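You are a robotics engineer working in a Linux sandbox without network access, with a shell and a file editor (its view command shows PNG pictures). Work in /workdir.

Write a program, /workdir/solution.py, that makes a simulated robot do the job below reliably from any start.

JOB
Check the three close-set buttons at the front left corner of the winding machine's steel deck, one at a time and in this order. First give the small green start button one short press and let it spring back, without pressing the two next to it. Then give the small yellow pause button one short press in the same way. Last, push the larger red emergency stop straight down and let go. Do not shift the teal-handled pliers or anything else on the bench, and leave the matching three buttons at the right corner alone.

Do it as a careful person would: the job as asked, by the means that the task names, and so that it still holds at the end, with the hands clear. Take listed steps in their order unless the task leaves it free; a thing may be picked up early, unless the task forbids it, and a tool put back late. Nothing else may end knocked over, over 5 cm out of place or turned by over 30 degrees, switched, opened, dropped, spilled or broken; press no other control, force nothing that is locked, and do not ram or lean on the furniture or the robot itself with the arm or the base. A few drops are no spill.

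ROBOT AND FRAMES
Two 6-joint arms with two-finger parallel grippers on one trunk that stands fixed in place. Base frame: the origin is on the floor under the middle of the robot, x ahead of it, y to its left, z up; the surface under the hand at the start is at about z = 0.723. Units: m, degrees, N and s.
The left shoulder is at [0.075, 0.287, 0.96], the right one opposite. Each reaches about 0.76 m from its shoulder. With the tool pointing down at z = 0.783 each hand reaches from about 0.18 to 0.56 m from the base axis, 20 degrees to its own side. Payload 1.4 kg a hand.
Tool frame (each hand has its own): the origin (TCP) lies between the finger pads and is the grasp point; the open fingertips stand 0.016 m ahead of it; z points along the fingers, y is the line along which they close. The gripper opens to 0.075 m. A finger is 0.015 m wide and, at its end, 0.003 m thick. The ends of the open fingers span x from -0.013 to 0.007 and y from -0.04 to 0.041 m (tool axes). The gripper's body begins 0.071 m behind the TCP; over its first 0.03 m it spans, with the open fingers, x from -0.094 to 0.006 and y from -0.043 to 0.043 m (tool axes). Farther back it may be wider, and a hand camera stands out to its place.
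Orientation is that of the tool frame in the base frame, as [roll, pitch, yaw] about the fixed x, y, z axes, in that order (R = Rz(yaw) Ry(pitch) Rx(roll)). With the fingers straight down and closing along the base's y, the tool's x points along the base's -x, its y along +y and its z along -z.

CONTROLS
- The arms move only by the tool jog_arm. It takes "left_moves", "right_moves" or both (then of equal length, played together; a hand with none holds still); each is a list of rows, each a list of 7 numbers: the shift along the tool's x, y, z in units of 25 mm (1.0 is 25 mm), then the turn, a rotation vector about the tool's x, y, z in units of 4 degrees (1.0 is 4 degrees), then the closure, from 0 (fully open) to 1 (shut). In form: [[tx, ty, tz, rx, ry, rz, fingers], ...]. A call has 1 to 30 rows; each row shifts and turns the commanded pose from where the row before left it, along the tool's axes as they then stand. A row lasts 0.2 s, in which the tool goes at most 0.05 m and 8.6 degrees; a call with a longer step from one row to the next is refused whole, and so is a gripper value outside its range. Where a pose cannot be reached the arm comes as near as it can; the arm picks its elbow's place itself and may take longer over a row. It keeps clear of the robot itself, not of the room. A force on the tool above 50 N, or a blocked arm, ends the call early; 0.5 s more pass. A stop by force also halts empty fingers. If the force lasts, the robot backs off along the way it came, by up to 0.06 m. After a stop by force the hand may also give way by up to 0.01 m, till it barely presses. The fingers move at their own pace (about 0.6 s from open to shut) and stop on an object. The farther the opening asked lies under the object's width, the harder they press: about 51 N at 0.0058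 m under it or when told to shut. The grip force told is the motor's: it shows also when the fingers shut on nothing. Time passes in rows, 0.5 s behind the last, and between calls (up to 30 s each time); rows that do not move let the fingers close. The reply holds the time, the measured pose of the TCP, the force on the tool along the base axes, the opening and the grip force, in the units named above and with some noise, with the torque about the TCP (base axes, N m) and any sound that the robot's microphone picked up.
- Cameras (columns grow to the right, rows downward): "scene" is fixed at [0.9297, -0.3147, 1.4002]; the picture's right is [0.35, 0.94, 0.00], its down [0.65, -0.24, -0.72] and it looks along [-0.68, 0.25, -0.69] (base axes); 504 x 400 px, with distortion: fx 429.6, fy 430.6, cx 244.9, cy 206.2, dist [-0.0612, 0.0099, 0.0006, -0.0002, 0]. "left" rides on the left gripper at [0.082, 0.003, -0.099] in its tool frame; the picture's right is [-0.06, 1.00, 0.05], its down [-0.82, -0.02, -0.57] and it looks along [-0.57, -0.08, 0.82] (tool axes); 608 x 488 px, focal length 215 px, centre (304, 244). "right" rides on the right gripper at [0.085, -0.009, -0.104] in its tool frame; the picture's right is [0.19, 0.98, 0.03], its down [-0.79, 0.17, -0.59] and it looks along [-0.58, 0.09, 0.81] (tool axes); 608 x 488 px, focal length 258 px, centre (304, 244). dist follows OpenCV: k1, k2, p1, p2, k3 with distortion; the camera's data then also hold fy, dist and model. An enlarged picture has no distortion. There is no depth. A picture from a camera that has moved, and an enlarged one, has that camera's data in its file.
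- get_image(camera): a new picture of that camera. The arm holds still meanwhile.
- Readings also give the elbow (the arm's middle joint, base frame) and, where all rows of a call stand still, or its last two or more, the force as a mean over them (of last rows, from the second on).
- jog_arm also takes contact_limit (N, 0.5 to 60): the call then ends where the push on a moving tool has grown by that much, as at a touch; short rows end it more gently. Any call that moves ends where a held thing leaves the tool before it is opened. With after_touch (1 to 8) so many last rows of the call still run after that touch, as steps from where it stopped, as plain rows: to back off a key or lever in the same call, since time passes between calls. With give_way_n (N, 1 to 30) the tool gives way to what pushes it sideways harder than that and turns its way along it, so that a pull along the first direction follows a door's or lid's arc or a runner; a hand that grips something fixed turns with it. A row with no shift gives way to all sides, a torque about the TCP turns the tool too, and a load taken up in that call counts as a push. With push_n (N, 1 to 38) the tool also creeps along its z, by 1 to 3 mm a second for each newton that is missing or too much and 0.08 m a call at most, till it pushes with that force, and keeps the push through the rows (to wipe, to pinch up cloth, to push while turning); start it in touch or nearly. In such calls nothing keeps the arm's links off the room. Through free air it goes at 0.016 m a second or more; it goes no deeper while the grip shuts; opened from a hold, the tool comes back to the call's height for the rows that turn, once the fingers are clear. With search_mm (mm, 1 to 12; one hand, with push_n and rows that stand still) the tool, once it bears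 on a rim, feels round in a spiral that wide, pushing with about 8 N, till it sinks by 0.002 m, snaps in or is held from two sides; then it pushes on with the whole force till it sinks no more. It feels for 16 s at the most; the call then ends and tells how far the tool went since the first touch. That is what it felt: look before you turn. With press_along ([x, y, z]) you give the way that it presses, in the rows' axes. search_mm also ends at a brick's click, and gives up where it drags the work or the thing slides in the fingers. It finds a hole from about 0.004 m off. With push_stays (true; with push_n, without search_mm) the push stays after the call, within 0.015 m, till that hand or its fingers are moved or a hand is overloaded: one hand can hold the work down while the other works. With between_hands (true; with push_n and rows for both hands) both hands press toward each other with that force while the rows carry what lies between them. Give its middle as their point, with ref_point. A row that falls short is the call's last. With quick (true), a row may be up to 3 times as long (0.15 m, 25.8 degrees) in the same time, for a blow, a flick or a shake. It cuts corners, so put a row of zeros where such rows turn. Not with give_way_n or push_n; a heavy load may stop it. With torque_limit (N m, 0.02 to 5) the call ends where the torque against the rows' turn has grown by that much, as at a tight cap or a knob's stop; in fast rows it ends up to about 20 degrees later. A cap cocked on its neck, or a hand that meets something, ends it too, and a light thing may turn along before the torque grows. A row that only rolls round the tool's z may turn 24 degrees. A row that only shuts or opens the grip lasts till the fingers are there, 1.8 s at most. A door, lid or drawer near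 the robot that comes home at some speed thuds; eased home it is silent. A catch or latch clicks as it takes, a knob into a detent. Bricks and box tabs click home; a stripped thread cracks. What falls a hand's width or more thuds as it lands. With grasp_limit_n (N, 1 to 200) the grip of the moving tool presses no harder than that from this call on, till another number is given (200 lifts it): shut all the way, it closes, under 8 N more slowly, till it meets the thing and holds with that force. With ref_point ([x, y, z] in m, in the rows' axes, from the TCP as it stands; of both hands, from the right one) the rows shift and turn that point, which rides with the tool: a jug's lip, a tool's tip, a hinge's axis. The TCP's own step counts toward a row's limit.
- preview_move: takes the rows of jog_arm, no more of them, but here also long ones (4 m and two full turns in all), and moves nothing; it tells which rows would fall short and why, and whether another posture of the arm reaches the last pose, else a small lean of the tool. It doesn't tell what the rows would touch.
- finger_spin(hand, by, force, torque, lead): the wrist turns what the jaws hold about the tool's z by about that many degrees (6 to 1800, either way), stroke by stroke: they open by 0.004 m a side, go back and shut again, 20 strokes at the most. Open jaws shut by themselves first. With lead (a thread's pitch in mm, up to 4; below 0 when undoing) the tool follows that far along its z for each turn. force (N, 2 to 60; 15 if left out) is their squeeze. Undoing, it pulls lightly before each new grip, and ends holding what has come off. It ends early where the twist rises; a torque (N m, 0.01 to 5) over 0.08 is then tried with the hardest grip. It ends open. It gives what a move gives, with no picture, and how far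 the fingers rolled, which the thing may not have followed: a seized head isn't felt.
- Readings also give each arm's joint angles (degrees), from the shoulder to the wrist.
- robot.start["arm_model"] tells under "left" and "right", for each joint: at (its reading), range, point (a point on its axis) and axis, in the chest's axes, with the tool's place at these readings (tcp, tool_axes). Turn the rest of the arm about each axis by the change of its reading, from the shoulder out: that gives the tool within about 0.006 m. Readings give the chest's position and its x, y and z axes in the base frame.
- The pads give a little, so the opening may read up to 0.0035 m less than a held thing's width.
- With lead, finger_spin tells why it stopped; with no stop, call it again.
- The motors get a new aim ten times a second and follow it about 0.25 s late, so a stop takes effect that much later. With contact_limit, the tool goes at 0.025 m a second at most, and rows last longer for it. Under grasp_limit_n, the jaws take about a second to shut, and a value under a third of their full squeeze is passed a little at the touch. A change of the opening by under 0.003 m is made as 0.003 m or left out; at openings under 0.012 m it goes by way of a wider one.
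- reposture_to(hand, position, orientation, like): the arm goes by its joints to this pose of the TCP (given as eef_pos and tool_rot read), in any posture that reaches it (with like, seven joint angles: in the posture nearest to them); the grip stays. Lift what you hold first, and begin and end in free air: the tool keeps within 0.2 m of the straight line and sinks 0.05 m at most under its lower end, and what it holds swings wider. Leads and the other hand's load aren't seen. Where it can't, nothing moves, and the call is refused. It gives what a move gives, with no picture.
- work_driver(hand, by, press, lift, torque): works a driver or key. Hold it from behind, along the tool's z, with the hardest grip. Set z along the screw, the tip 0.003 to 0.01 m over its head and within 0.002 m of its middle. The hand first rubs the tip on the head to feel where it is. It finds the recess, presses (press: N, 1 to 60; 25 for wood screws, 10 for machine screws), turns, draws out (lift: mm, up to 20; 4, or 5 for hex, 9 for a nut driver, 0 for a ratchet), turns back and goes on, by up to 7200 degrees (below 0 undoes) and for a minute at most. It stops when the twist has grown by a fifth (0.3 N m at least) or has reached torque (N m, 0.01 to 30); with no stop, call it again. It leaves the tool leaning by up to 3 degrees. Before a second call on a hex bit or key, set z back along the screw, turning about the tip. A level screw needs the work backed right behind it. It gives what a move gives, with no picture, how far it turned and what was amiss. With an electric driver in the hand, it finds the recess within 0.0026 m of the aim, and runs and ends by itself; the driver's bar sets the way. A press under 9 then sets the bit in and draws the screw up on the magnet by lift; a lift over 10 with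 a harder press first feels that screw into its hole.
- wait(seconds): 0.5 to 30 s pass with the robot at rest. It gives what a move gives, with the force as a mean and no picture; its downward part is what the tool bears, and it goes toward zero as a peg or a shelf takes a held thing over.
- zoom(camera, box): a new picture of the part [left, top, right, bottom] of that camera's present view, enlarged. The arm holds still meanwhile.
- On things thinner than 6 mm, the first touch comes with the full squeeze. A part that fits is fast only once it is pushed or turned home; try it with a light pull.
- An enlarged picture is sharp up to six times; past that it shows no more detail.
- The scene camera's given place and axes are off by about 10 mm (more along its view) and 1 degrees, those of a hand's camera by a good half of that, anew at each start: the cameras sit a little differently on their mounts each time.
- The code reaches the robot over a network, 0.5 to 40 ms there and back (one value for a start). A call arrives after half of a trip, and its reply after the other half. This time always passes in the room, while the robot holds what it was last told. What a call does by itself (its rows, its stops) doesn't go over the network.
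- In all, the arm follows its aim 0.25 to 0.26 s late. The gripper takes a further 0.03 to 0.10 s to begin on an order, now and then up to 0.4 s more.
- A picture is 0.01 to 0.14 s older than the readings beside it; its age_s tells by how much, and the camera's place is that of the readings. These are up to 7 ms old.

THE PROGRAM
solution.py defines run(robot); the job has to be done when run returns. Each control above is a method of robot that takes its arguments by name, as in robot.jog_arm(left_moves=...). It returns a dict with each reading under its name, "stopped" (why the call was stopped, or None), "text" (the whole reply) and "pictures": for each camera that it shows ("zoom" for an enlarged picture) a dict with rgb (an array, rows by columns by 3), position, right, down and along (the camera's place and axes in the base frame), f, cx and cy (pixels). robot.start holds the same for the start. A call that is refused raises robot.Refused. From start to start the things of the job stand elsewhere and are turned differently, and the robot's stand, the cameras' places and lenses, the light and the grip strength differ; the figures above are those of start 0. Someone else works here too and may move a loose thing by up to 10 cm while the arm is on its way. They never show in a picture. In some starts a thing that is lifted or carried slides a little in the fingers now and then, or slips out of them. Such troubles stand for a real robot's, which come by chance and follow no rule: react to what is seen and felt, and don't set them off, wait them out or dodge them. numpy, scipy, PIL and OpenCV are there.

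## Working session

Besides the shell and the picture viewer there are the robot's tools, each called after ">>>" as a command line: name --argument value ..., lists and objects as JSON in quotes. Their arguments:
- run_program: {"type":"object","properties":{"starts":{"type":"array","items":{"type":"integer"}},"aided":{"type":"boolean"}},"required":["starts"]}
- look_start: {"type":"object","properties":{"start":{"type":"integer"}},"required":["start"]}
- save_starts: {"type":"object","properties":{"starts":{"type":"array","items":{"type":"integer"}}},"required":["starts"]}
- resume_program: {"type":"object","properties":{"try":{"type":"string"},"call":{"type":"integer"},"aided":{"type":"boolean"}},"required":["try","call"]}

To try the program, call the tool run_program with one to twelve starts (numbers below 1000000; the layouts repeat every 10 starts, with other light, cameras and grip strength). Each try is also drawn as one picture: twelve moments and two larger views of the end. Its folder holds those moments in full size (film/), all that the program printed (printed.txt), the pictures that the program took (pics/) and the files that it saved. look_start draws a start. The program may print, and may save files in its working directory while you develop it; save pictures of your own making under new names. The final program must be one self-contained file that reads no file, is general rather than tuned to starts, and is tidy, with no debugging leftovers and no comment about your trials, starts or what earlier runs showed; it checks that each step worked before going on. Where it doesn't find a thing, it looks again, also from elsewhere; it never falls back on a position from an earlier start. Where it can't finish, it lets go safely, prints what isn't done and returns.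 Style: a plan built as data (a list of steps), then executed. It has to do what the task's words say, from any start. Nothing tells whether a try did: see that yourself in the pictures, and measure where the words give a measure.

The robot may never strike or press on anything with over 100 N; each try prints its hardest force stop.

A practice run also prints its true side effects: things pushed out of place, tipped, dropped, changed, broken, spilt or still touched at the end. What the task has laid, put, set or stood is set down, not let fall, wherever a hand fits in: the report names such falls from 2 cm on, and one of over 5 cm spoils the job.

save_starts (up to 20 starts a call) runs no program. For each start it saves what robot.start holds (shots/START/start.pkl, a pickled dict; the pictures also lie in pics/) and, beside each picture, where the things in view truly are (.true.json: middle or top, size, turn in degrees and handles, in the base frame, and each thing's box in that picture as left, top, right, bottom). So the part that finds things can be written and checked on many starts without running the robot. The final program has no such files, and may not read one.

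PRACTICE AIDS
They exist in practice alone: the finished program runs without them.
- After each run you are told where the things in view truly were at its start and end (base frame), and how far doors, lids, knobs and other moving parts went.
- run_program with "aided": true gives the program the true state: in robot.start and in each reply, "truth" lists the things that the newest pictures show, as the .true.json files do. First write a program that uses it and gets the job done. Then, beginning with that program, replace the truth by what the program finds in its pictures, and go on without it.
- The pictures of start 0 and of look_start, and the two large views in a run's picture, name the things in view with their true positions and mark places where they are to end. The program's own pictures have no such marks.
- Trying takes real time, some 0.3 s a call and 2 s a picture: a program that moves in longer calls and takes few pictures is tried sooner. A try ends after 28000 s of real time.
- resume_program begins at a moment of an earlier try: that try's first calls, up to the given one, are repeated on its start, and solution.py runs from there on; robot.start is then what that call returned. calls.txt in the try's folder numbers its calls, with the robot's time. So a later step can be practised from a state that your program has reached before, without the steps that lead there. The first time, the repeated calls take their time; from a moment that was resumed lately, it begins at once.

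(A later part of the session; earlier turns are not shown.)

View /workdir/pics/m_scene0.png

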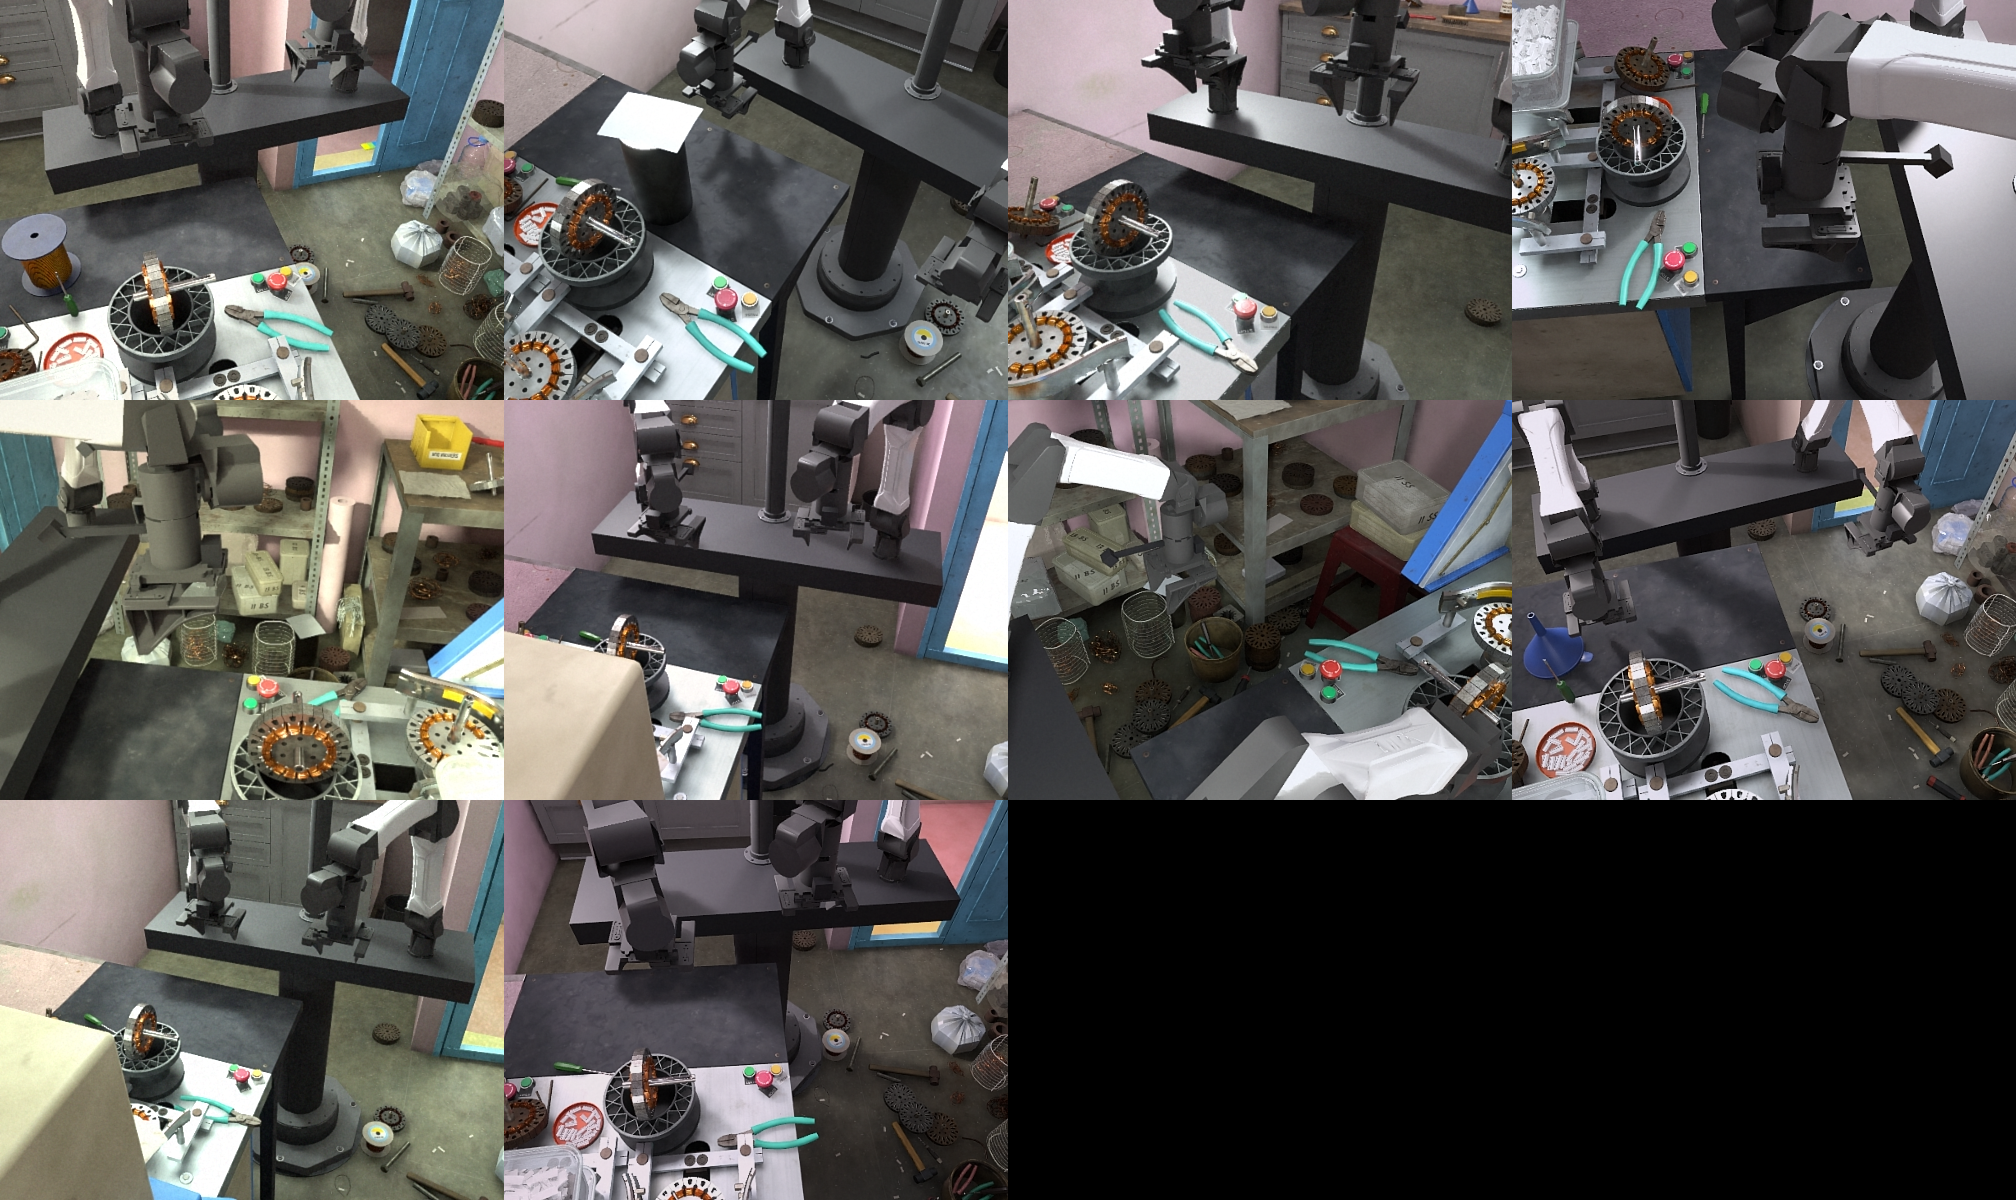

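View /workdir/pics/m_right0.png

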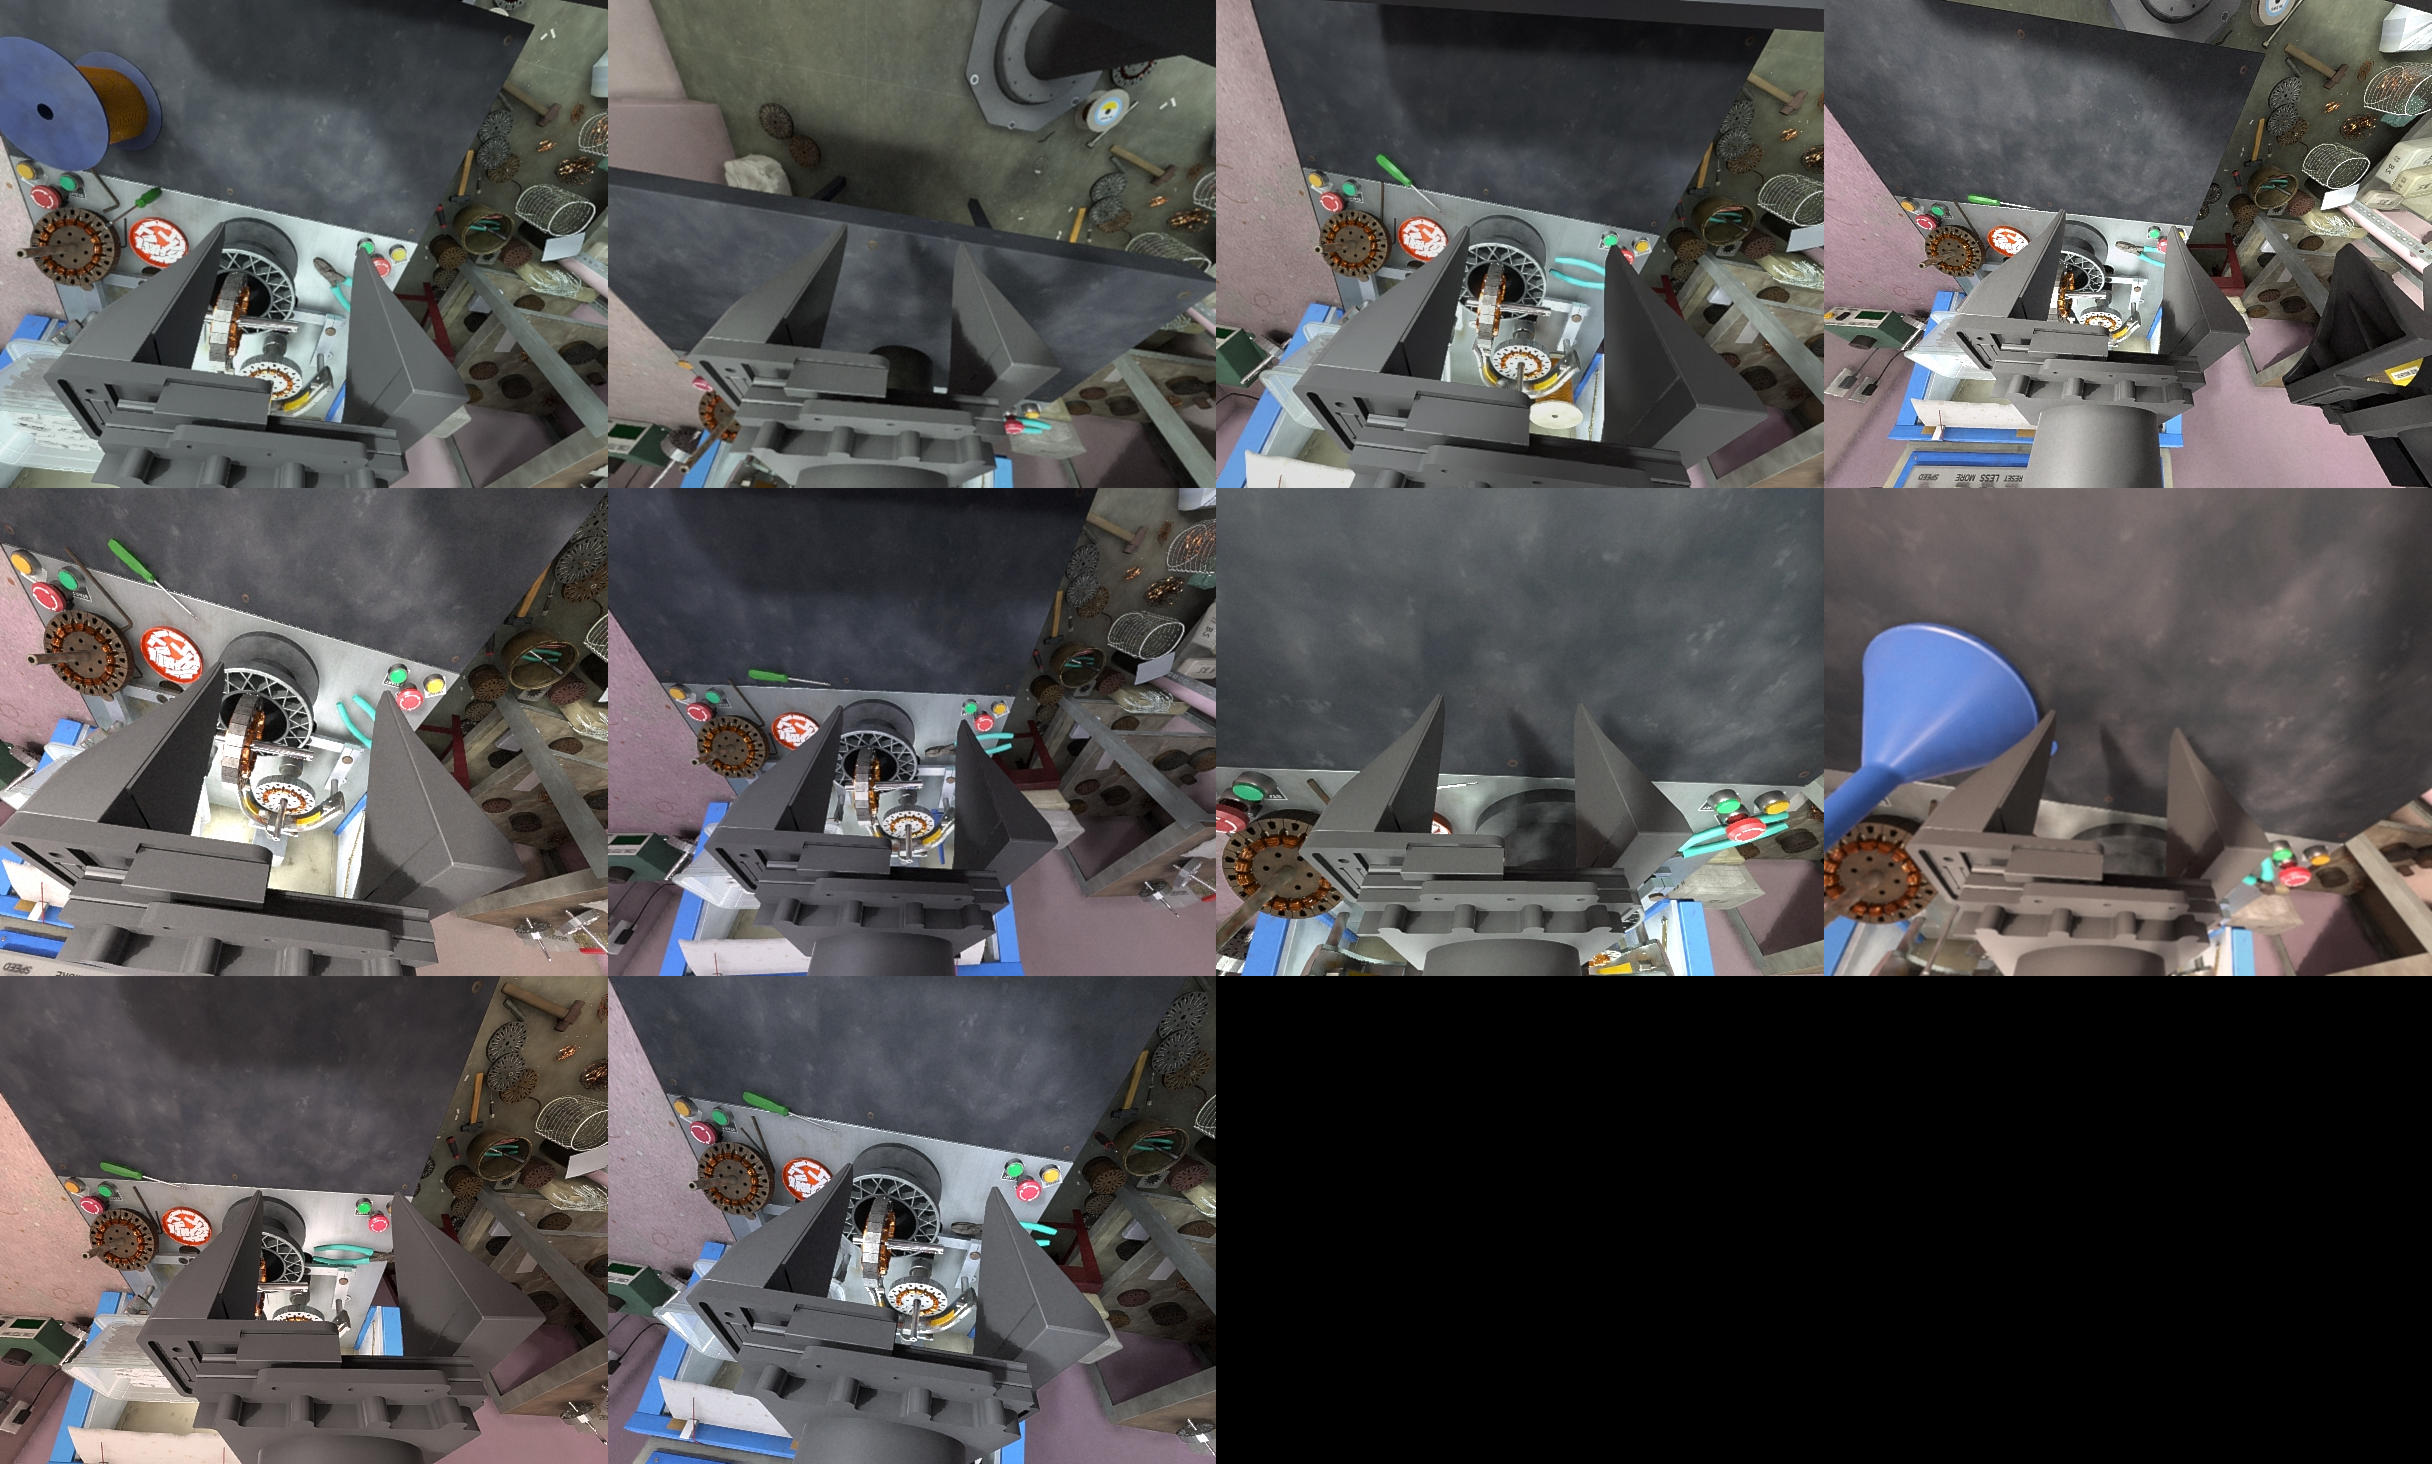

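```bash
cd /workdir && cat > solution.py <<'E'
import numpy as np, cv2, pickle
def project(p,X):
    d=np.asarray(X)-p['position']
    x,y,z=d@p['right'],d@p['down'],d@p['along']
    return np.array([p['cx']+p['f']*x/z,p['cy']+p.get('fy',p['f'])*y/z])
def run(robot):
    s=robot.start
    T={t['name']:t for t in s['truth']} if isinstance(s['truth'],list) else s['truth']
    print(type(s['truth']), list(T)[:30])
    print([m for m in dir(robot) if not m.startswith('_')])
    r=robot.jog_arm(left_moves=[[0,0,0,0,0,0,1]]*4,right_moves=[[0,0,0,0,0,0,1]]*4)
    print(r['text']); print(r.keys(), list(r['pictures'].keys()))
    c=project(s['pictures']['scene'],T['left emergency stop head']['centre'])
    r=robot.zoom(camera='scene',box=[int(c[0]-42),int(c[1]-33),int(c[0]+42),int(c[1]+33)])
    print(r['text']); print({k:(v if k!='rgb' else v.shape) for k,v in r['pictures']['zoom'].items()})
    for h in ('left','right'):
        c=project(s['pictures']['scene'],np.array(s[h+'_eef_pos'])+[0,0,0.04])
        try: r=robot.zoom(camera='scene',box=[int(c[0]-63),int(c[1]-50),int(c[0]+63),int(c[1]+50)])
        except robot.Refused as e: print(e)
    r=robot.get_image(camera='left')
    print(r['text'])
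    r=robot.zoom(camera='left',box=[254,180,354,260])
    print({k:(v if k!='rgb' else v.shape) for k,v in r['pictures']['zoom'].items()})
    r=robot.preview_move(left_moves=[[-16,0,0,0,0,0,1]])
    print(r)
E
```

```text
(no output)
```

>>> run_program --starts '[2,4]' --aided true

```text
start 2: the program ran to its end; ended at 2 s after 7 calls; force stops 0; side effects: none; picture: runs/002_start2/film.png
truly, at the start (base frame, m): left start button middle [0.433, -0.038, 0.713], slid to -0.0 (shut 0.0, open 0.004); left pause button middle [0.439, 0.017, 0.713], slid to -0.0 (shut 0.0, open 0.004); left emergency stop middle [0.461, -0.012, 0.722], slid to -0.0 (shut 0.0, open 0.005); cutting pliers middle [0.53, -0.04, 0.709], turned 77.0 degrees; wound stator middle [0.488, -0.197, 0.835], turned 125.0 degrees; grey spool stand middle [0.487, -0.222, 0.75], turned -96.0 degrees; left emergency stop head middle [0.461, -0.012, 0.726], turned to -0.0 degrees (shut 0.0, open 45.0); small green screwdriver middle [0.369, -0.373, 0.711], turned 46.0 degrees; cutting pliers handle middle [0.51, -0.035, 0.708], turned to -0.0 degrees (shut 0.0, open -28.0); orange wedge dish middle [0.47, -0.37, 0.709], turned -96.0 degrees; long hex key middle [0.412, -0.452, 0.706], turned 165.0 degrees; short hex key middle [0.461, -0.434, 0.705], turned 168.0 degrees; right start button middle [0.38, -0.48, 0.713], slid to -0.0 (shut 0.0, open 0.004); slot liner clump middle [0.655, -0.372, 0.875], turned -93.0 degrees; slot liner middle [0.653, -0.39, 0.893], turned -102.0 degrees; slot liner middle [0.679, -0.345, 0.893], turned -93.0 degrees
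truly, at the end (base frame, m): left start button middle [0.433, -0.038, 0.713], slid to -0.0 (shut 0.0, open 0.004); left pause button middle [0.439, 0.017, 0.713], slid to -0.0 (shut 0.0, open 0.004); left emergency stop middle [0.461, -0.012, 0.722], slid to -0.0 (shut 0.0, open 0.005); cutting pliers middle [0.53, -0.04, 0.709], turned 77.0 degrees; wound stator middle [0.488, -0.197, 0.835], turned 125.0 degrees; grey spool stand middle [0.487, -0.222, 0.75], turned -96.0 degrees; left emergency stop head middle [0.461, -0.012, 0.726], turned to -0.0 degrees (shut 0.0, open 45.0); small green screwdriver middle [0.369, -0.373, 0.711], turned 46.0 degrees; cutting pliers handle middle [0.51, -0.035, 0.708], turned to -0.0 degrees (shut 0.0, open -28.0); orange wedge dish middle [0.47, -0.37, 0.709], turned -96.0 degrees; slot liner middle [0.656, -0.342, 0.893], turned -76.0 degrees; long hex key middle [0.412, -0.452, 0.706], turned 165.0 degrees; short hex key middle [0.461, -0.434, 0.705], turned 168.0 degrees; right start button middle [0.38, -0.48, 0.713], slid to -0.0 (shut 0.0, open 0.004); slot liner clump middle [0.655, -0.372, 0.875], turned -93.0 degrees; slot liner middle [0.653, -0.39, 0.893], turned -102.0 degrees
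truly, parts that move: left start button slides from 0 (shut) to 4 (open) mm: -0 at the start, -0 to -0 on the way, -0 at the end; left pause button slides from 0 (shut) to 4 (open) mm: -0 at the start, -0 to -0 on the way, -0 at the end; left emergency stop slides from 0 (shut) to 5 (open) mm: -0 at the start, -0 to -0 on the way, -0 at the end; left emergency stop head turns from 0 (shut) to 45 (open) degrees: -0 at the start, -0 to -0 on the way, -0 at the end; cutting pliers handle turns from 0 (shut) to -28 (open) degrees: -0 at the start, -0 to -0 on the way, -0 at the end; right start button slides from 0 (shut) to 4 (open) mm: -0 at the start, -0 to -0 on the way, -0 at the end
tre': [0.433, -0.038, 0.713], 'moves': 'slides', 'axis': [0.0, 0.0, -1.0], 'now': -0.0, 'shut_open': [0.0, 0.004]}, {'name': 'left pause button', 'centre': [0.439, 0.017, 0.713], 'moves': 'slides', 'axis': [0.0, 0.0, -1.0], 'now': -0.0, 'shut_open': [0.0, 0.004]}, {'name': 'left emergency stop', 'centre': [0.461, -0.012, 0.722], 'handles': [[0.461, -0.012, 0.732]], 'moves': 'slides', 'axis': [0.0, 0.0, -1.0], 'now': -0.0, 'shut_open': [0.0, 0.005]}, {'name': 'cutting pliers', 'centre': [0.53, -0.04, 0.709], 'size': [0.185, 0.04, 0.011], 'yaw': 77.0, 'tilt': 0, 'foot_top_z': [0.703, 0.714]}, {'name': 'wound stator', 'centre': [0.488, -0.197, 0.835], 'size': [0.119, 0.119, 0.12], 'yaw': 125.0, 'tilt': 91, 'foot_top_z': [0.775, 0.896]}, {'name': 'grey spool stand', 'centre': [0.487, -0.222, 0.75], 'size': [0.159, 0.159, 0.094], 'yaw': -96.0, 'tilt': 0, 'foot_top_z': [0.703, 0.797]}, {'name': 'left emergency stop head', 'centre': [0.461, -0.012, 0.726], 'handles': [[0.461, -0.012, 0.728]], 'moves': 'turns', 'axis': [0.0, 0.0, -1.0], 'pivot': [0.461, -0.012, 0.731], 'now': -0.0, 'shut_open': [0.0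, 45.0]}, {'name': 'small green screwdriver', 'centre': [0.369, -0.373, 0.711], 'size': [0.13, 0.016, 0.016], 'yaw': 46.0, 'tilt': 0, 'foot_top_z': [0.703, 0.719]}, {'name': 'cutting pliers handle', 'centre': [0.51, -0.035, 0.708], 'moves': 'turns', 'axis': [0.0, 0.0, 1.0], 'pivot': [0.533, 0.01, 0.709], 'now': -0.0, 'shut_open': [0.0, -28.0]}, {'name': 'orange wedge dish', 'centre': [0.47, -0.37, 0.709], 'size': [0.092, 0.091, 0.011], 'yaw': -96.0, 'tilt': 0, 'foot_top_z': [0.703, 0.715]}, {'name': 'long hex key', 'centre': [0.412, -0.452, 0.706], 'size': [0.101, 0.033, 0.005], 'yaw': 165.0, 'tilt': 0, 'foot_top_z': [0.703, 0.708]}, {'name': 'short hex key', 'centre': [0.461, -0.434, 0.705], 'size': [0.06, 0.021, 0.003], 'yaw': 168.0, 'tilt': 0, 'foot_top_z': [0.703, 0.707]}, {'name': 'right start button', 'centre': [0.38, -0.48, 0.713], 'moves': 'slides', 'axis': [0.0, 0.0, -1.0], 'now': -0.0, 'shut_open': [0.0, 0.004]}, {'name': 'slot liner clump', 'centre': [0.655, -0.372, 0.875], 'size': [0.101, 0.071, 0.033], 'yaw': -93.0, 'tilt': 0, 'foot_top_z': [0.859, 0.892]}, {'name': 'slot liner', 'centre': [0.653, -0.39, 0.893], 'size': [0.033, 0.011, 0.002], 'yaw': -102.0, 'tilt': 0, 'foot_top_z': [0.892, 0.894]}, {'name': 'slot liner', 'centre': [0.679, -0.345, 0.893], 'size': [0.033, 0.011, 0.002], 'yaw': -93.0, 'tilt': 0, 'foot_top_z': [0.892, 0.894]}], 'pictures': {}}

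start 4: the program ran to its end; ended at 2 s after 7 calls; force stops 0; side effects: none; picture: runs/002_start4/film.png
truly, at the start (base frame, m): left start button middle [0.448, -0.103, 0.755], slid to -0.0 (shut 0.0, open 0.004); left pause button middle [0.453, -0.046, 0.755], slid to -0.0 (shut 0.0, open 0.004); left emergency stop middle [0.476, -0.075, 0.764], slid to -0.0 (shut 0.0, open 0.005); cutting pliers middle [0.588, -0.101, 0.75], turned 44.0 degrees; wound stator middle [0.509, -0.266, 0.882], turned 126.0 degrees; grey spool stand middle [0.508, -0.293, 0.793], turned -95.0 degrees; left emergency stop head middle [0.476, -0.075, 0.768], turned to -0.0 degrees (shut 0.0, open 45.0); small green screwdriver middle [0.388, -0.442, 0.752], turned 50.0 degrees; orange wedge dish middle [0.495, -0.447, 0.751], turned -95.0 degrees; cutting pliers handle middle [0.573, -0.086, 0.75], turned to -0.0 degrees (shut 0.0, open -28.0); slot liner middle [0.664, -0.417, 0.94], turned -81.0 degrees; long hex key middle [0.421, -0.539, 0.747], turned -148.0 degrees; slot liner middle [0.688, -0.414, 0.94], turned -75.0 degrees; left wire guide carriage middle [0.689, -0.23, 0.804], slid to 0.0 (shut 0.0, open 0.029); right start button middle [0.405, -0.563, 0.755], slid to -0.0 (shut 0.0, open 0.004); slot liner clump middle [0.688, -0.445, 0.923], turned -92.0 degrees
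truly, at the end (base frame, m): left start button middle [0.448, -0.103, 0.755], slid to -0.0 (shut 0.0, open 0.004); left pause button middle [0.453, -0.046, 0.755], slid to -0.0 (shut 0.0, open 0.004); left emergency stop middle [0.476, -0.075, 0.764], slid to -0.0 (shut 0.0, open 0.005); cutting pliers middle [0.588, -0.101, 0.75], turned 44.0 degrees; wound stator middle [0.509, -0.266, 0.882], turned 126.0 degrees; grey spool stand middle [0.508, -0.293, 0.793], turned -95.0 degrees; left emergency stop head middle [0.476, -0.075, 0.768], turned to -0.0 degrees (shut 0.0, open 45.0); small green screwdriver middle [0.388, -0.442, 0.752], turned 50.0 degrees; orange wedge dish middle [0.495, -0.447, 0.751], turned -95.0 degrees; cutting pliers handle middle [0.573, -0.086, 0.75], turned to -0.0 degrees (shut 0.0, open -28.0); slot liner middle [0.664, -0.417, 0.94], turned -81.0 degrees; long hex key middle [0.421, -0.539, 0.747], turned -148.0 degrees; slot liner middle [0.688, -0.414, 0.94], turned -75.0 degrees; left wire guide carriage middle [0.689, -0.23, 0.804], slid to 0.0 (shut 0.0, open 0.029); right start button middle [0.405, -0.563, 0.755], slid to -0.0 (shut 0.0, open 0.004); slot liner clump middle [0.688, -0.445, 0.923], turned -92.0 degrees
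truly, parts that move: left start button slides from 0 (shut) to 4 (open) mm: -0 at the start, -0 to -0 on the way, -0 at the end; left pause button slides from 0 (shut) to 4 (open) mm: -0 at the start, -0 to -0 on the way, -0 at the end; left emergency stop slides from 0 (shut) to 5 (open) mm: -0 at the start, -0 to -0 on the way, -0 at the end; left emergency stop head turns from 0 (shut) to 45 (open) degrees: -0 at the start, -0 to -0 on the way, -0 at the end; cutting pliers handle turns from 0 (shut) to -28 (open) degrees: -0 at the start, -0 to -0 on the way, -0 at the end; left wire guide carriage slides from 0 (shut) to 29 (open) mm: 0 at the start, 0 to 0 on the way, 0 at the end; right start button slides from 0 (shut) to 4 (open) mm: -0 at the start, -0 to -0 on the way, -0 at the end
: [0.0, 0.0, -1.0], 'now': -0.0, 'shut_open': [0.0, 0.004]}, {'name': 'left pause button', 'centre': [0.453, -0.046, 0.755], 'moves': 'slides', 'axis': [0.0, 0.0, -1.0], 'now': -0.0, 'shut_open': [0.0, 0.004]}, {'name': 'left emergency stop', 'centre': [0.476, -0.075, 0.764], 'handles': [[0.476, -0.075, 0.775]], 'moves': 'slides', 'axis': [0.0, 0.0, -1.0], 'now': -0.0, 'shut_open': [0.0, 0.005]}, {'name': 'cutting pliers', 'centre': [0.588, -0.101, 0.75], 'size': [0.192, 0.042, 0.011], 'yaw': 44.0, 'tilt': 0, 'foot_top_z': [0.745, 0.756]}, {'name': 'wound stator', 'centre': [0.509, -0.266, 0.882], 'size': [0.123, 0.123, 0.124], 'yaw': 126.0, 'tilt': 91, 'foot_top_z': [0.819, 0.945]}, {'name': 'grey spool stand', 'centre': [0.508, -0.293, 0.793], 'size': [0.165, 0.165, 0.097], 'yaw': -95.0, 'tilt': 0, 'foot_top_z': [0.745, 0.842]}, {'name': 'left emergency stop head', 'centre': [0.476, -0.075, 0.768], 'handles': [[0.476, -0.075, 0.77]], 'moves': 'turns', 'axis': [0.0, 0.0, -1.0],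 'pivot': [0.476, -0.075, 0.774], 'now': -0.0, 'shut_open': [0.0, 45.0]}, {'name': 'small green screwdriver', 'centre': [0.388, -0.442, 0.752], 'size': [0.117, 0.014, 0.014], 'yaw': 50.0, 'tilt': 0, 'foot_top_z': [0.745, 0.759]}, {'name': 'orange wedge dish', 'centre': [0.495, -0.447, 0.751], 'size': [0.095, 0.095, 0.012], 'yaw': -95.0, 'tilt': 0, 'foot_top_z': [0.745, 0.757]}, {'name': 'cutting pliers handle', 'centre': [0.573, -0.086, 0.75], 'moves': 'turns', 'axis': [0.0, 0.0, 1.0], 'pivot': [0.619, -0.059, 0.75], 'now': -0.0, 'shut_open': [0.0, -28.0]}, {'name': 'slot liner', 'centre': [0.664, -0.417, 0.94], 'size': [0.034, 0.012, 0.002], 'yaw': -81.0, 'tilt': 0, 'foot_top_z': [0.939, 0.942]}, {'name': 'long hex key', 'centre': [0.421, -0.539, 0.747], 'size': [0.105, 0.034, 0.005], 'yaw': -148.0, 'tilt': 0, 'foot_top_z': [0.745, 0.75]}, {'name': 'slot liner', 'centre': [0.688, -0.414, 0.94], 'size': [0.034, 0.012, 0.002], 'yaw': -75.0, 'tilt': 0, 'foot_top_z': [0.939, 0.942]}, {'name': 'left wire guide carriage', 'centre': [0.689, -0.23, 0.804], 'handles': [[0.619, -0.178, 0.758]], 'moves': 'slides', 'axis': [1.0, -0.09, 0.0], 'now': 0.0, 'shut_open': [0.0, 0.029]}, {'name': 'right start button', 'centre': [0.405, -0.563, 0.755], 'moves': 'slides', 'axis': [0.0, 0.0, -1.0], 'now': -0.0, 'shut_open': [0.0, 0.004]}, {'name': 'slot liner clump', 'centre': [0.688, -0.445, 0.923], 'size': [0.104, 0.072, 0.033], 'yaw': -92.0, 'tilt': 0, 'foot_top_z': [0.906, 0.939]}], 'pictures': {}}
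```

```bash
cd /workdir && ls -R runs/002_start2 | head -50; cut -c1-700 runs/002_start2/printed.txt; cat runs/002_start2/calls.txt | cut -c1-200
cat > mont.py <<'E'
import sys
from PIL import Image
def mont(files,out,cols=3,w=None):
    ims=[Image.open(f).convert('RGB') for f in files]
    if w: ims=[i.resize((w,int(i.size[1]*w/i.size[0]))) for i in ims]
    W=max(i.size[0] for i in ims);H=max(i.size[1] for i in ims)
    M=Image.new('RGB',(W*cols,H*((len(ims)+cols-1)//cols)))
    for k,i in enumerate(ims): M.paste(i,(k%cols*W,k//cols*H))
    M.save(out)
if __name__=='__main__':
    mont(sys.argv[4:],sys.argv[1],int(sys.argv[2]),int(sys.argv[3]) or None)
E
python3 mont.py pics/a.png 3 0 runs/002_start2/pics/*zoom*.png runs/002_start4/pics/*zoom*.png
```

```text
runs/002_start2:
calls.txt
film
film.png
pics
printed.txt
solution.py

runs/002_start2/film:
00_0s.png
01_0s.png
02_0s.png
03_0s.png
04_0s.png
05_0s.png
06_2s.png
07_2s.png
08_2s.png
09_2s.png
10_2s.png
11_2s.png

runs/002_start2/pics:
000_left.json
000_left.png
000_right.json
000_right.png
000_scene.json
000_scene.png
002_zoom.json
002_zoom.png
003_zoom.json
003_zoom.png
004_zoom.json
004_zoom.png
005_left.json
005_left.png
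006_zoom.json
006_zoom.png
<class 'list'> ['left start button', 'left pause button', 'left emergency stop', 'cutting pliers', 'wound stator', 'grey spool stand', 'left emergency stop head', 'small green screwdriver', 'cutting pliers handle', 'orange wedge dish', 'long hex key', 'short hex key', 'right start button', 'slot liner clump', 'slot liner']
['Refused', 'start']
time: 1.7
left_eef_pos: [0.2593, 0.0874, 0.9937]
left_tool_rot: [179.0, -0.2, -179.9]
left_wrist_force: [-0.6, 0.5, 0.7]
left_mean force: [0.11, 0.0, -0.09]
left_wrist_torque: [0.0, 0.01, -0.01]
left_finger_gap: 0.0
left_finger_force: 41.6
left_joint angles: [41.5, 12.0, 0.0, 88.2, 80.7, 90.6, 41.6]
left_elbow: [0.116, 0.25, 1.2182]
right_eef_pos: [0.2883, -0.1681, 0.9932]
right_tool_rot: [179.4, 0.1, 179.9]
right_wrist_force: [0.5, 0.0, -0.5]
right_mean force: [-0.04, 0.12, -0.17]
right_wrist_torque: [0.0, -0.04, -0.01]
right_finger_gap: 0.0
right_finger_force: 35.0
right_joint angles: [25.5, 6.4, 0.0, 94.9, 78.5, 89.5, 25.6]
right_elbow: [0.1039, -0.2789, 1.2222]
left joints allow a turn about the tool's z of: [170.0, -70.0]
right joints allow a turn about the tool's z of: [90.0, -150.0]
chest position: [-0.0, -0.0, 0.9603]
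chest axes: [[1.0, 0.0, 0.0], [0.0, 1.0, 0.0], [0.0, 0.0, 1.0]]
dict_keys(['stopped', 'text', 'time', 'left_eef_pos', 'left_tool_rot', 'left_wrist_force', 'left_mean force', 'left_wrist_torque', 'left_finger_gap', 'left_finger_force', 'left_joint angles', 'left_elbow', 'right_eef_pos', 'right_tool_rot', 'right_wrist_force', 'right_mean force', 'right_wrist_torque', 'right_finger_gap', 'right_finger_force', 'right_joint angles', 'right_elbow', "left joints allow a turn about the tool's z of", "right joints allow a turn about the tool's z of", 'chest position', 'chest axes', 'truth', 'pictures']) []
5.97 times; it has an f, cx and cy of its own
{'position': array([0.9178, 0.2513, 1.2396]), 'right': array([-0.4773,  0.8788,  0.    ]), 'down': array([ 0.462 ,  0.2509, -0.8506]), 'along': array([-0.7475, -0.406 , -0.5258]), 'f': 2865.5, 'cx': 310.7, 'cy': -439.2, 'age_s': 0.048, 'rgb': (396, 504, 3)}
taken
{'position': array([0.1735, 0.094 , 1.0967]), 'right': array([0.1262, 0.9919, 0.0157]), 'down': array([ 0.8347, -0.1147,  0.5386]), 'along': array([ 0.536 , -0.055 , -0.8424]), 'f': 1437.4, 'cx': 304.0, 'cy': 389.9, 'age_s': 0.023, 'rgb': (488, 608, 3)}
{'stopped': None, 'text': 'left hand would fall short: row 1 (row 1: joint 4 at its end (1 is at the shoulder); short by 0.3 m and 0.0 degrees; no clear posture reaches the last pose from here)', 'left hand would fall short': 'row 1 (row 1: joint 4 at its end (1 is at the shoulder); short by 0.3 m and 0.0 degrees; no clear posture reaches the last pose from here)', 'truth': [{'name': 'left start button', 'centre': [0.433, -0.038, 0.713], 'moves': 'slides', 'axis': [0.0, 0.0, -1.0], 'now': -0.0, 'shut_open': [0.0, 0.004]}, {'name': 'left pause button', 'centre': [0.439, 0.017, 0.713], 'moves': 'slides', 'axis': [0.0, 0.0, -1.0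], 'now': -0.0, 'shut_open': [0.0, 0.004]}, {'name': 'left emergenc
1 1.7 s jog_arm
2 1.8 s zoom
3 1.8 s zoom
4 1.8 s zoom
5 1.8 s get_image
6 1.8 s zoom
7 1.8 s preview_move
```

View /workdir/pics/a.png

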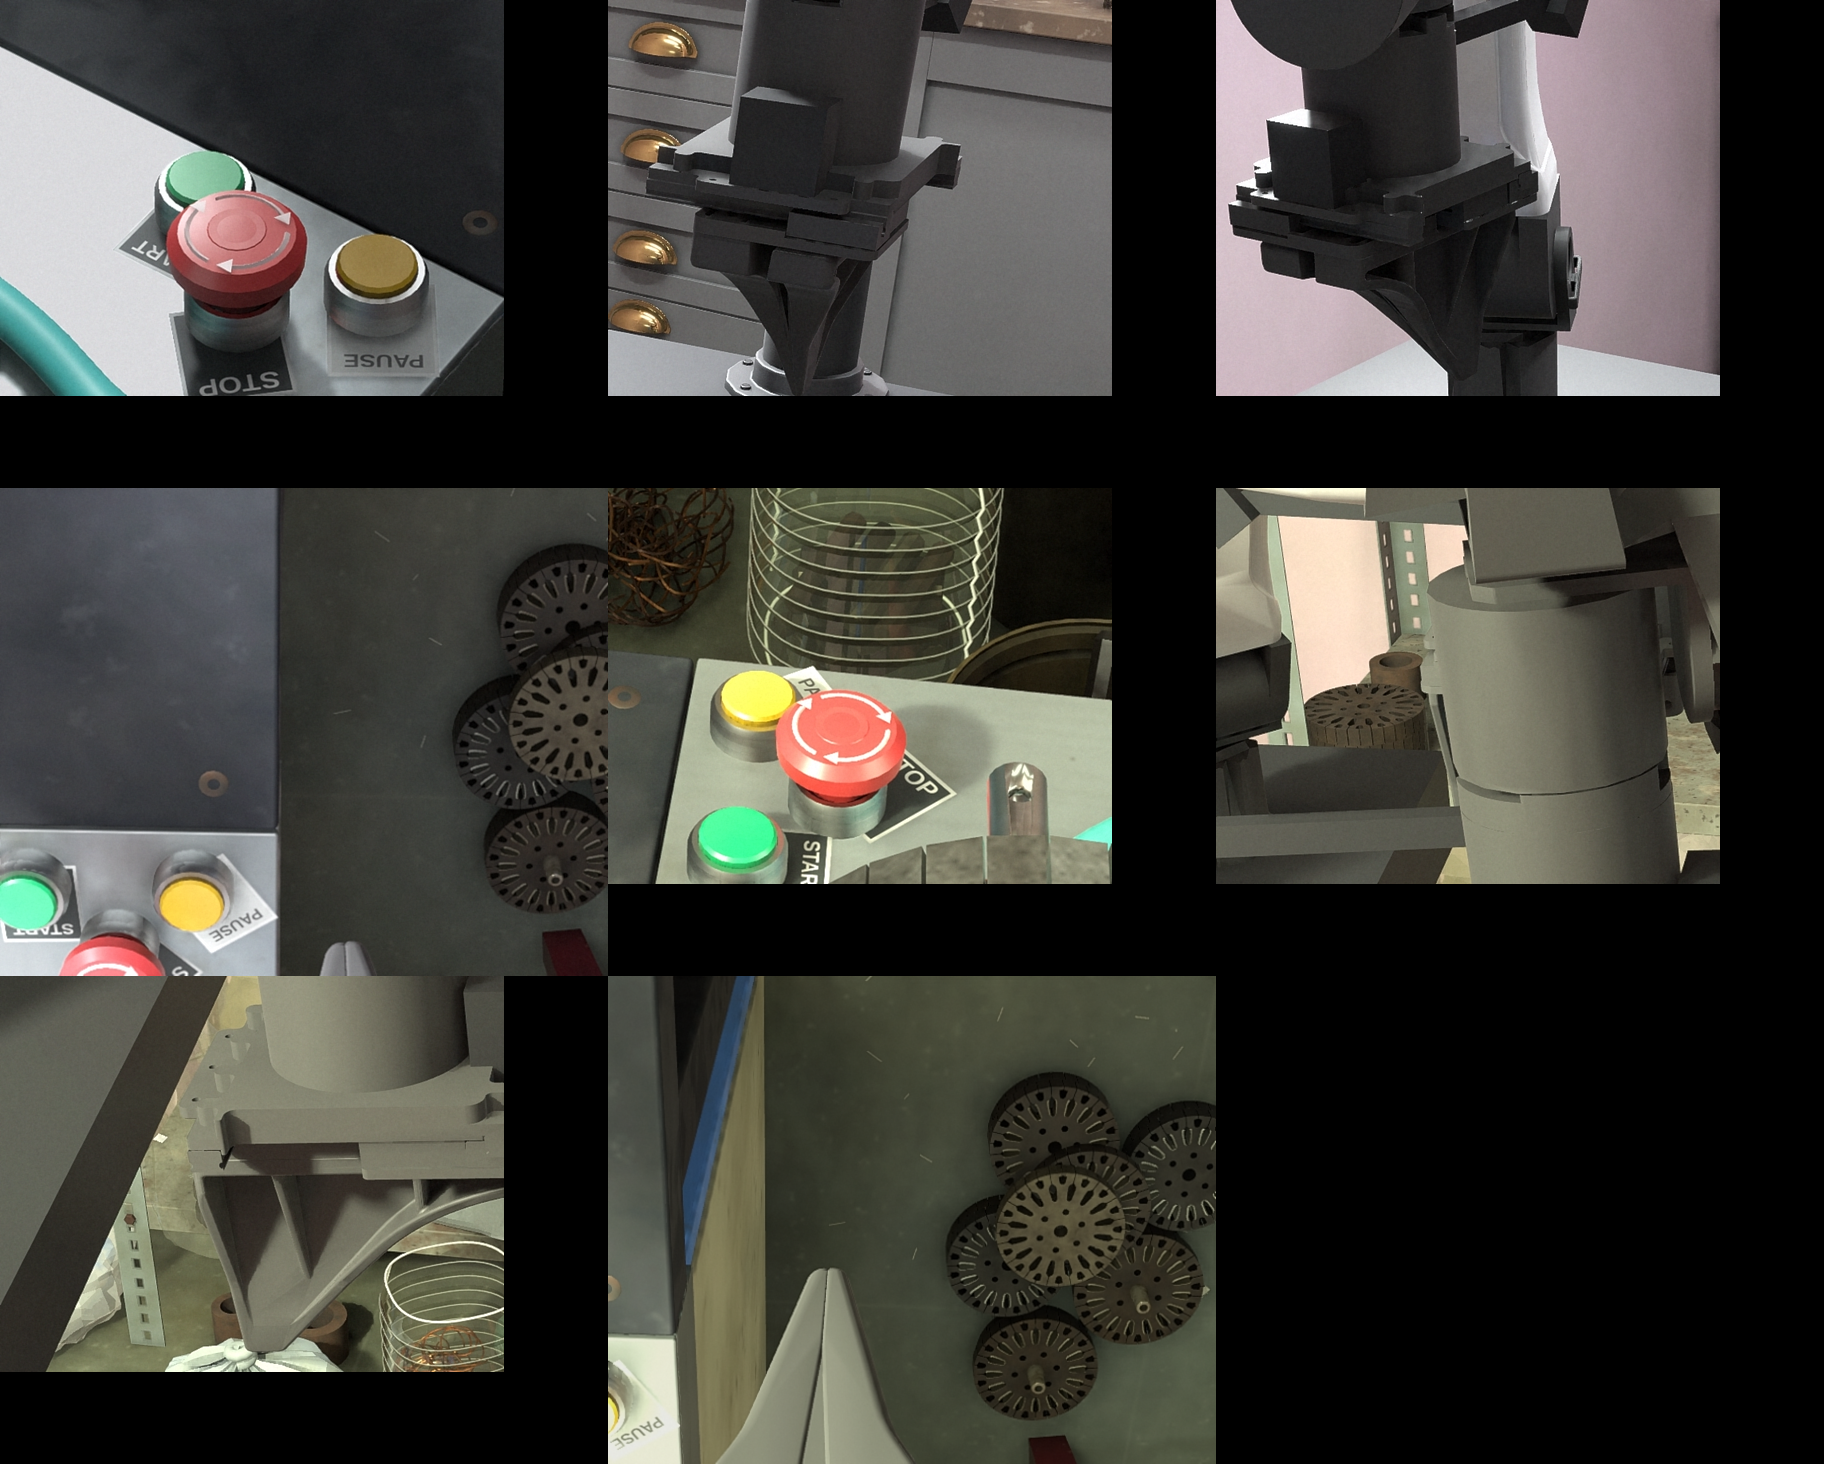

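```bash
cd /workdir && cat > lib.py <<'E'
import numpy as np, cv2, pickle
from scipy.spatial.transform import Rotation as Rot
from scipy.optimize import least_squares
np.set_printoptions(precision=4,suppress=True,linewidth=200)
class Kin:
    def __init__(s,start,hand):
        m=start['arm_model'][hand]
        A=np.array(start['chest axes']).T; o=np.array(start['chest position'])
        s.idx=[i for i,a in enumerate(m['axis']) if np.linalg.norm(a)>0.5]
        s.at=np.array(m['at'])[s.idx]; s.rng=np.array(m['range'])[s.idx]
        s.pt=np.array(m['point'])[s.idx]@A.T+o; s.ax=np.array(m['axis'])[s.idx]@A.T
        s.ax/=np.linalg.norm(s.ax,axis=1)[:,None]
        s.tcp=A@m['tcp']+o; s.R=Rot.from_matrix(A@np.array(m['tool_axes']).T).as_matrix()
    def fk(s,q,full=False):
        R=np.eye(3);t=np.zeros(3);P=[];AX=[]
        Rs=Rot.from_rotvec(s.ax*np.radians(q-s.at)[:,None]).as_matrix()
        for p,a,Ri in zip(s.pt,s.ax,Rs):
            P.append(R@p+t);AX.append(R@a)
            t=t+R@(p-Ri@p);R=R@Ri
        if full: return R@s.tcp+t,R@s.R,np.array(P),np.array(AX)
        return R@s.tcp+t,R@s.R
    def jac(s,q):
        p,R,P,AX=s.fk(q,True)
        return np.vstack([np.cross(AX,p-P).T,AX.T])
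    def ik(s,p,R,q0=None):
        def f(q):
            a,B=s.fk(q)
            return np.r_[(a-p)*1000,np.degrees(Rot.from_matrix(B@R.T).as_rotvec())*3]
        r=least_squares(f,s.at if q0 is None else q0,bounds=s.rng.T)
        return r.x,np.linalg.norm(r.fun)
def ori(k,tip,lean,roll=90,side=0):
    d=tip-k.pt[0]; az=np.degrees(np.arctan2(d[1],d[0]))
    return (Rot.from_euler('ZYXZ'[:3],[az,-lean,-side],degrees=True)*Rot.from_euler('z',-roll,degrees=True)).as_matrix()@np.diag([-1.,1,-1])
def project(p,X):
    d=np.asarray(X)-p['position']
    x,y,z=d@p['right'],d@p['down'],d@p['along']
    return np.stack([p['cx']+p['f']*x/z,p['cy']+p.get('fy',p['f'])*y/z],-1)
TIP=np.array([0,0,0.016])
E
cat > t1.py <<'E'
from lib import *
import json
for s in range(10):
    d=pickle.load(open(f'shots/{s}/start.pkl','rb'))
    T={t['name']:t for t in json.load(open(f'shots/{s}/pics/000_scene.true.json'))['things']}
    k=Kin(d,'left')
    for n in ['left start button','left emergency stop head']:
        tip=np.array(T[n]['centre'])+[0,0,0.007]
        out=[]
        for roll,side in [(90,0),(90,13),(105,0),(40,0)]:
            for lean in range(0,70,2):
                R=ori(k,tip,lean,roll,side)
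                q,e=k.ik(tip-R@TIP,R)
                if e<0.5 and q[2]<135: break
            out.append(f'{lean} {np.round(q).astype(int)}')
        print(s,n[5:10],*out,sep=' | ')
for q3 in (100,120,135,145,160,170,175):
    q=k.at.copy();q[2]=q3
    P=k.fk(q,True)[2];print(q3,np.linalg.norm(P[3]-P[1]))
E
python3 t1.py
```

```text
0 | start | 8 [ 49  82  24  67  91 -85] | 8 [ 45  79  28  65  77 -90] | 6 [  49   79   29   66   90 -100] | 16 [ 48  78  30  56  91 -37]
0 | emerg | 10 [ 46  75  33  61  91 -85] | 8 [ 41  81  20  71  77 -90] | 6 [  45   81   22   71   90 -101] | 16 [ 44  79  24  60  91 -37]
1 | start | 38 [ 34  72  32  38  93 -86] | 36 [ 30  74  26  44  77 -90] | 34 [  34   77   21   48   92 -101] | 44 [ 33  75  26  36  92 -38]
1 | emerg | 38 [ 31  80  14  49  93 -87] | 38 [ 26  72  28  42  77 -90] | 36 [  31   74   24   45   93 -102] | 46 [ 29  72  28  34  92 -38]
2 | start | 0 [ 47  69  54  58  90 -85] | 0 [ 42  68  55  58  77 -90] | 0 [  47   65   60   54   90 -100] | 2 [ 45  79  33  66  90 -37]
2 | emerg | 0 [ 43  69  50  61  90 -85] | 0 [ 38  68  51  61  77 -90] | 0 [  43   65   57   57   90 -100] | 2 [ 41  82  23  73  90 -37]
3 | start | 2 [ 38  87  14  77  90 -85] | 2 [ 34  83  21  74  77 -90] | 0 [  38   82   24   74   90 -100] | 10 [ 36  81  25  63  91 -37]
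3 | emerg | 4 [ 34  81  24  71  90 -85] | 4 [ 30  78  28  70  77 -90] | 2 [  34   78   29   70   90 -100] | 12 [ 32  77  30  60  91 -37]
4 | start | 8 [ 51  74  34  64  91 -85] | 6 [ 46  80  19  74  77 -90] | 4 [  51   80   22   74   90 -100] | 14 [ 49  78  24  64  91 -37]
4 | emerg | 8 [ 47  74  30  67  91 -85] | 8 [ 42  72  33  67  77 -90] | 6 [  47   72   34   68   90 -100] | 14 [ 45  82  14  70  91 -37]
5 | start | 0 [ 44  63  63  54  90 -85] | 0 [ 39  62  64  54  77 -90] | 0 [  44   60   69   51   90 -100] | 0 [ 42  74  41  65  90 -37]
5 | emerg | 0 [ 39  63  60  57  90 -85] | 0 [ 34  62  61  57  77 -90] | 0 [  39   60   66   54   90 -100] | 0 [ 37  75  36  69  90 -37]
6 | start | 18 [ 39  74  20  68  91 -86] | 18 [ 34  71  26  65  77 -90] | 16 [  39   71   27   67   91 -101] | 26 [ 37  70  28  56  91 -37]
6 | emerg | 22 [ 35  66  34  58  92 -86] | 20 [ 30  71  22  67  77 -90] | 18 [  35   72   22   68   91 -101] | 28 [ 33  70  25  57  91 -37]
7 | start | 28 [ 37  71  27  54  92 -86] | 28 [ 33  68  32  52  77 -90] | 26 [  37   69   31   54   92 -101] | 36 [ 35  68  33  43  92 -38]
7 | emerg | 32 [ 33  69  31  49  92 -86] | 30 [ 29  74  18  58  77 -90] | 28 [  33   77   14   61   92 -101] | 38 [ 32  73  21  48  92 -38]
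8 | start | 4 [ 46  80  28  68  90 -85] | 4 [ 42  78  31  67  77 -90] | 2 [  46   78   32   68   90 -100] | 12 [ 45  77  33  57  91 -37]
8 | emerg | 4 [ 42  81  24  71  90 -85] | 4 [ 38  78  28  70  77 -90] | 2 [  42   78   29   71   90 -100] | 12 [ 41  78  30  60  91 -37]
9 | start | 6 [ 47  81  29  64  90 -85] | 6 [ 42  79  33  63  77 -90] | 4 [  47   79   33   64   90 -100] | 12 [ 45  88  14  66  91 -37]
9 | emerg | 6 [ 43  81  25  67  90 -85] | 6 [ 39  79  29  66  77 -90] | 4 [  43   79   30   67   90 -100] | 14 [ 41  78  31  56  91 -37]
100 0.3768999004043638
120 0.30995155344253306
135 0.25346174858538173
145 0.2133504162582673
160 0.15030196026426063
170 0.1068740021981235
175 0.08491119795837737
```

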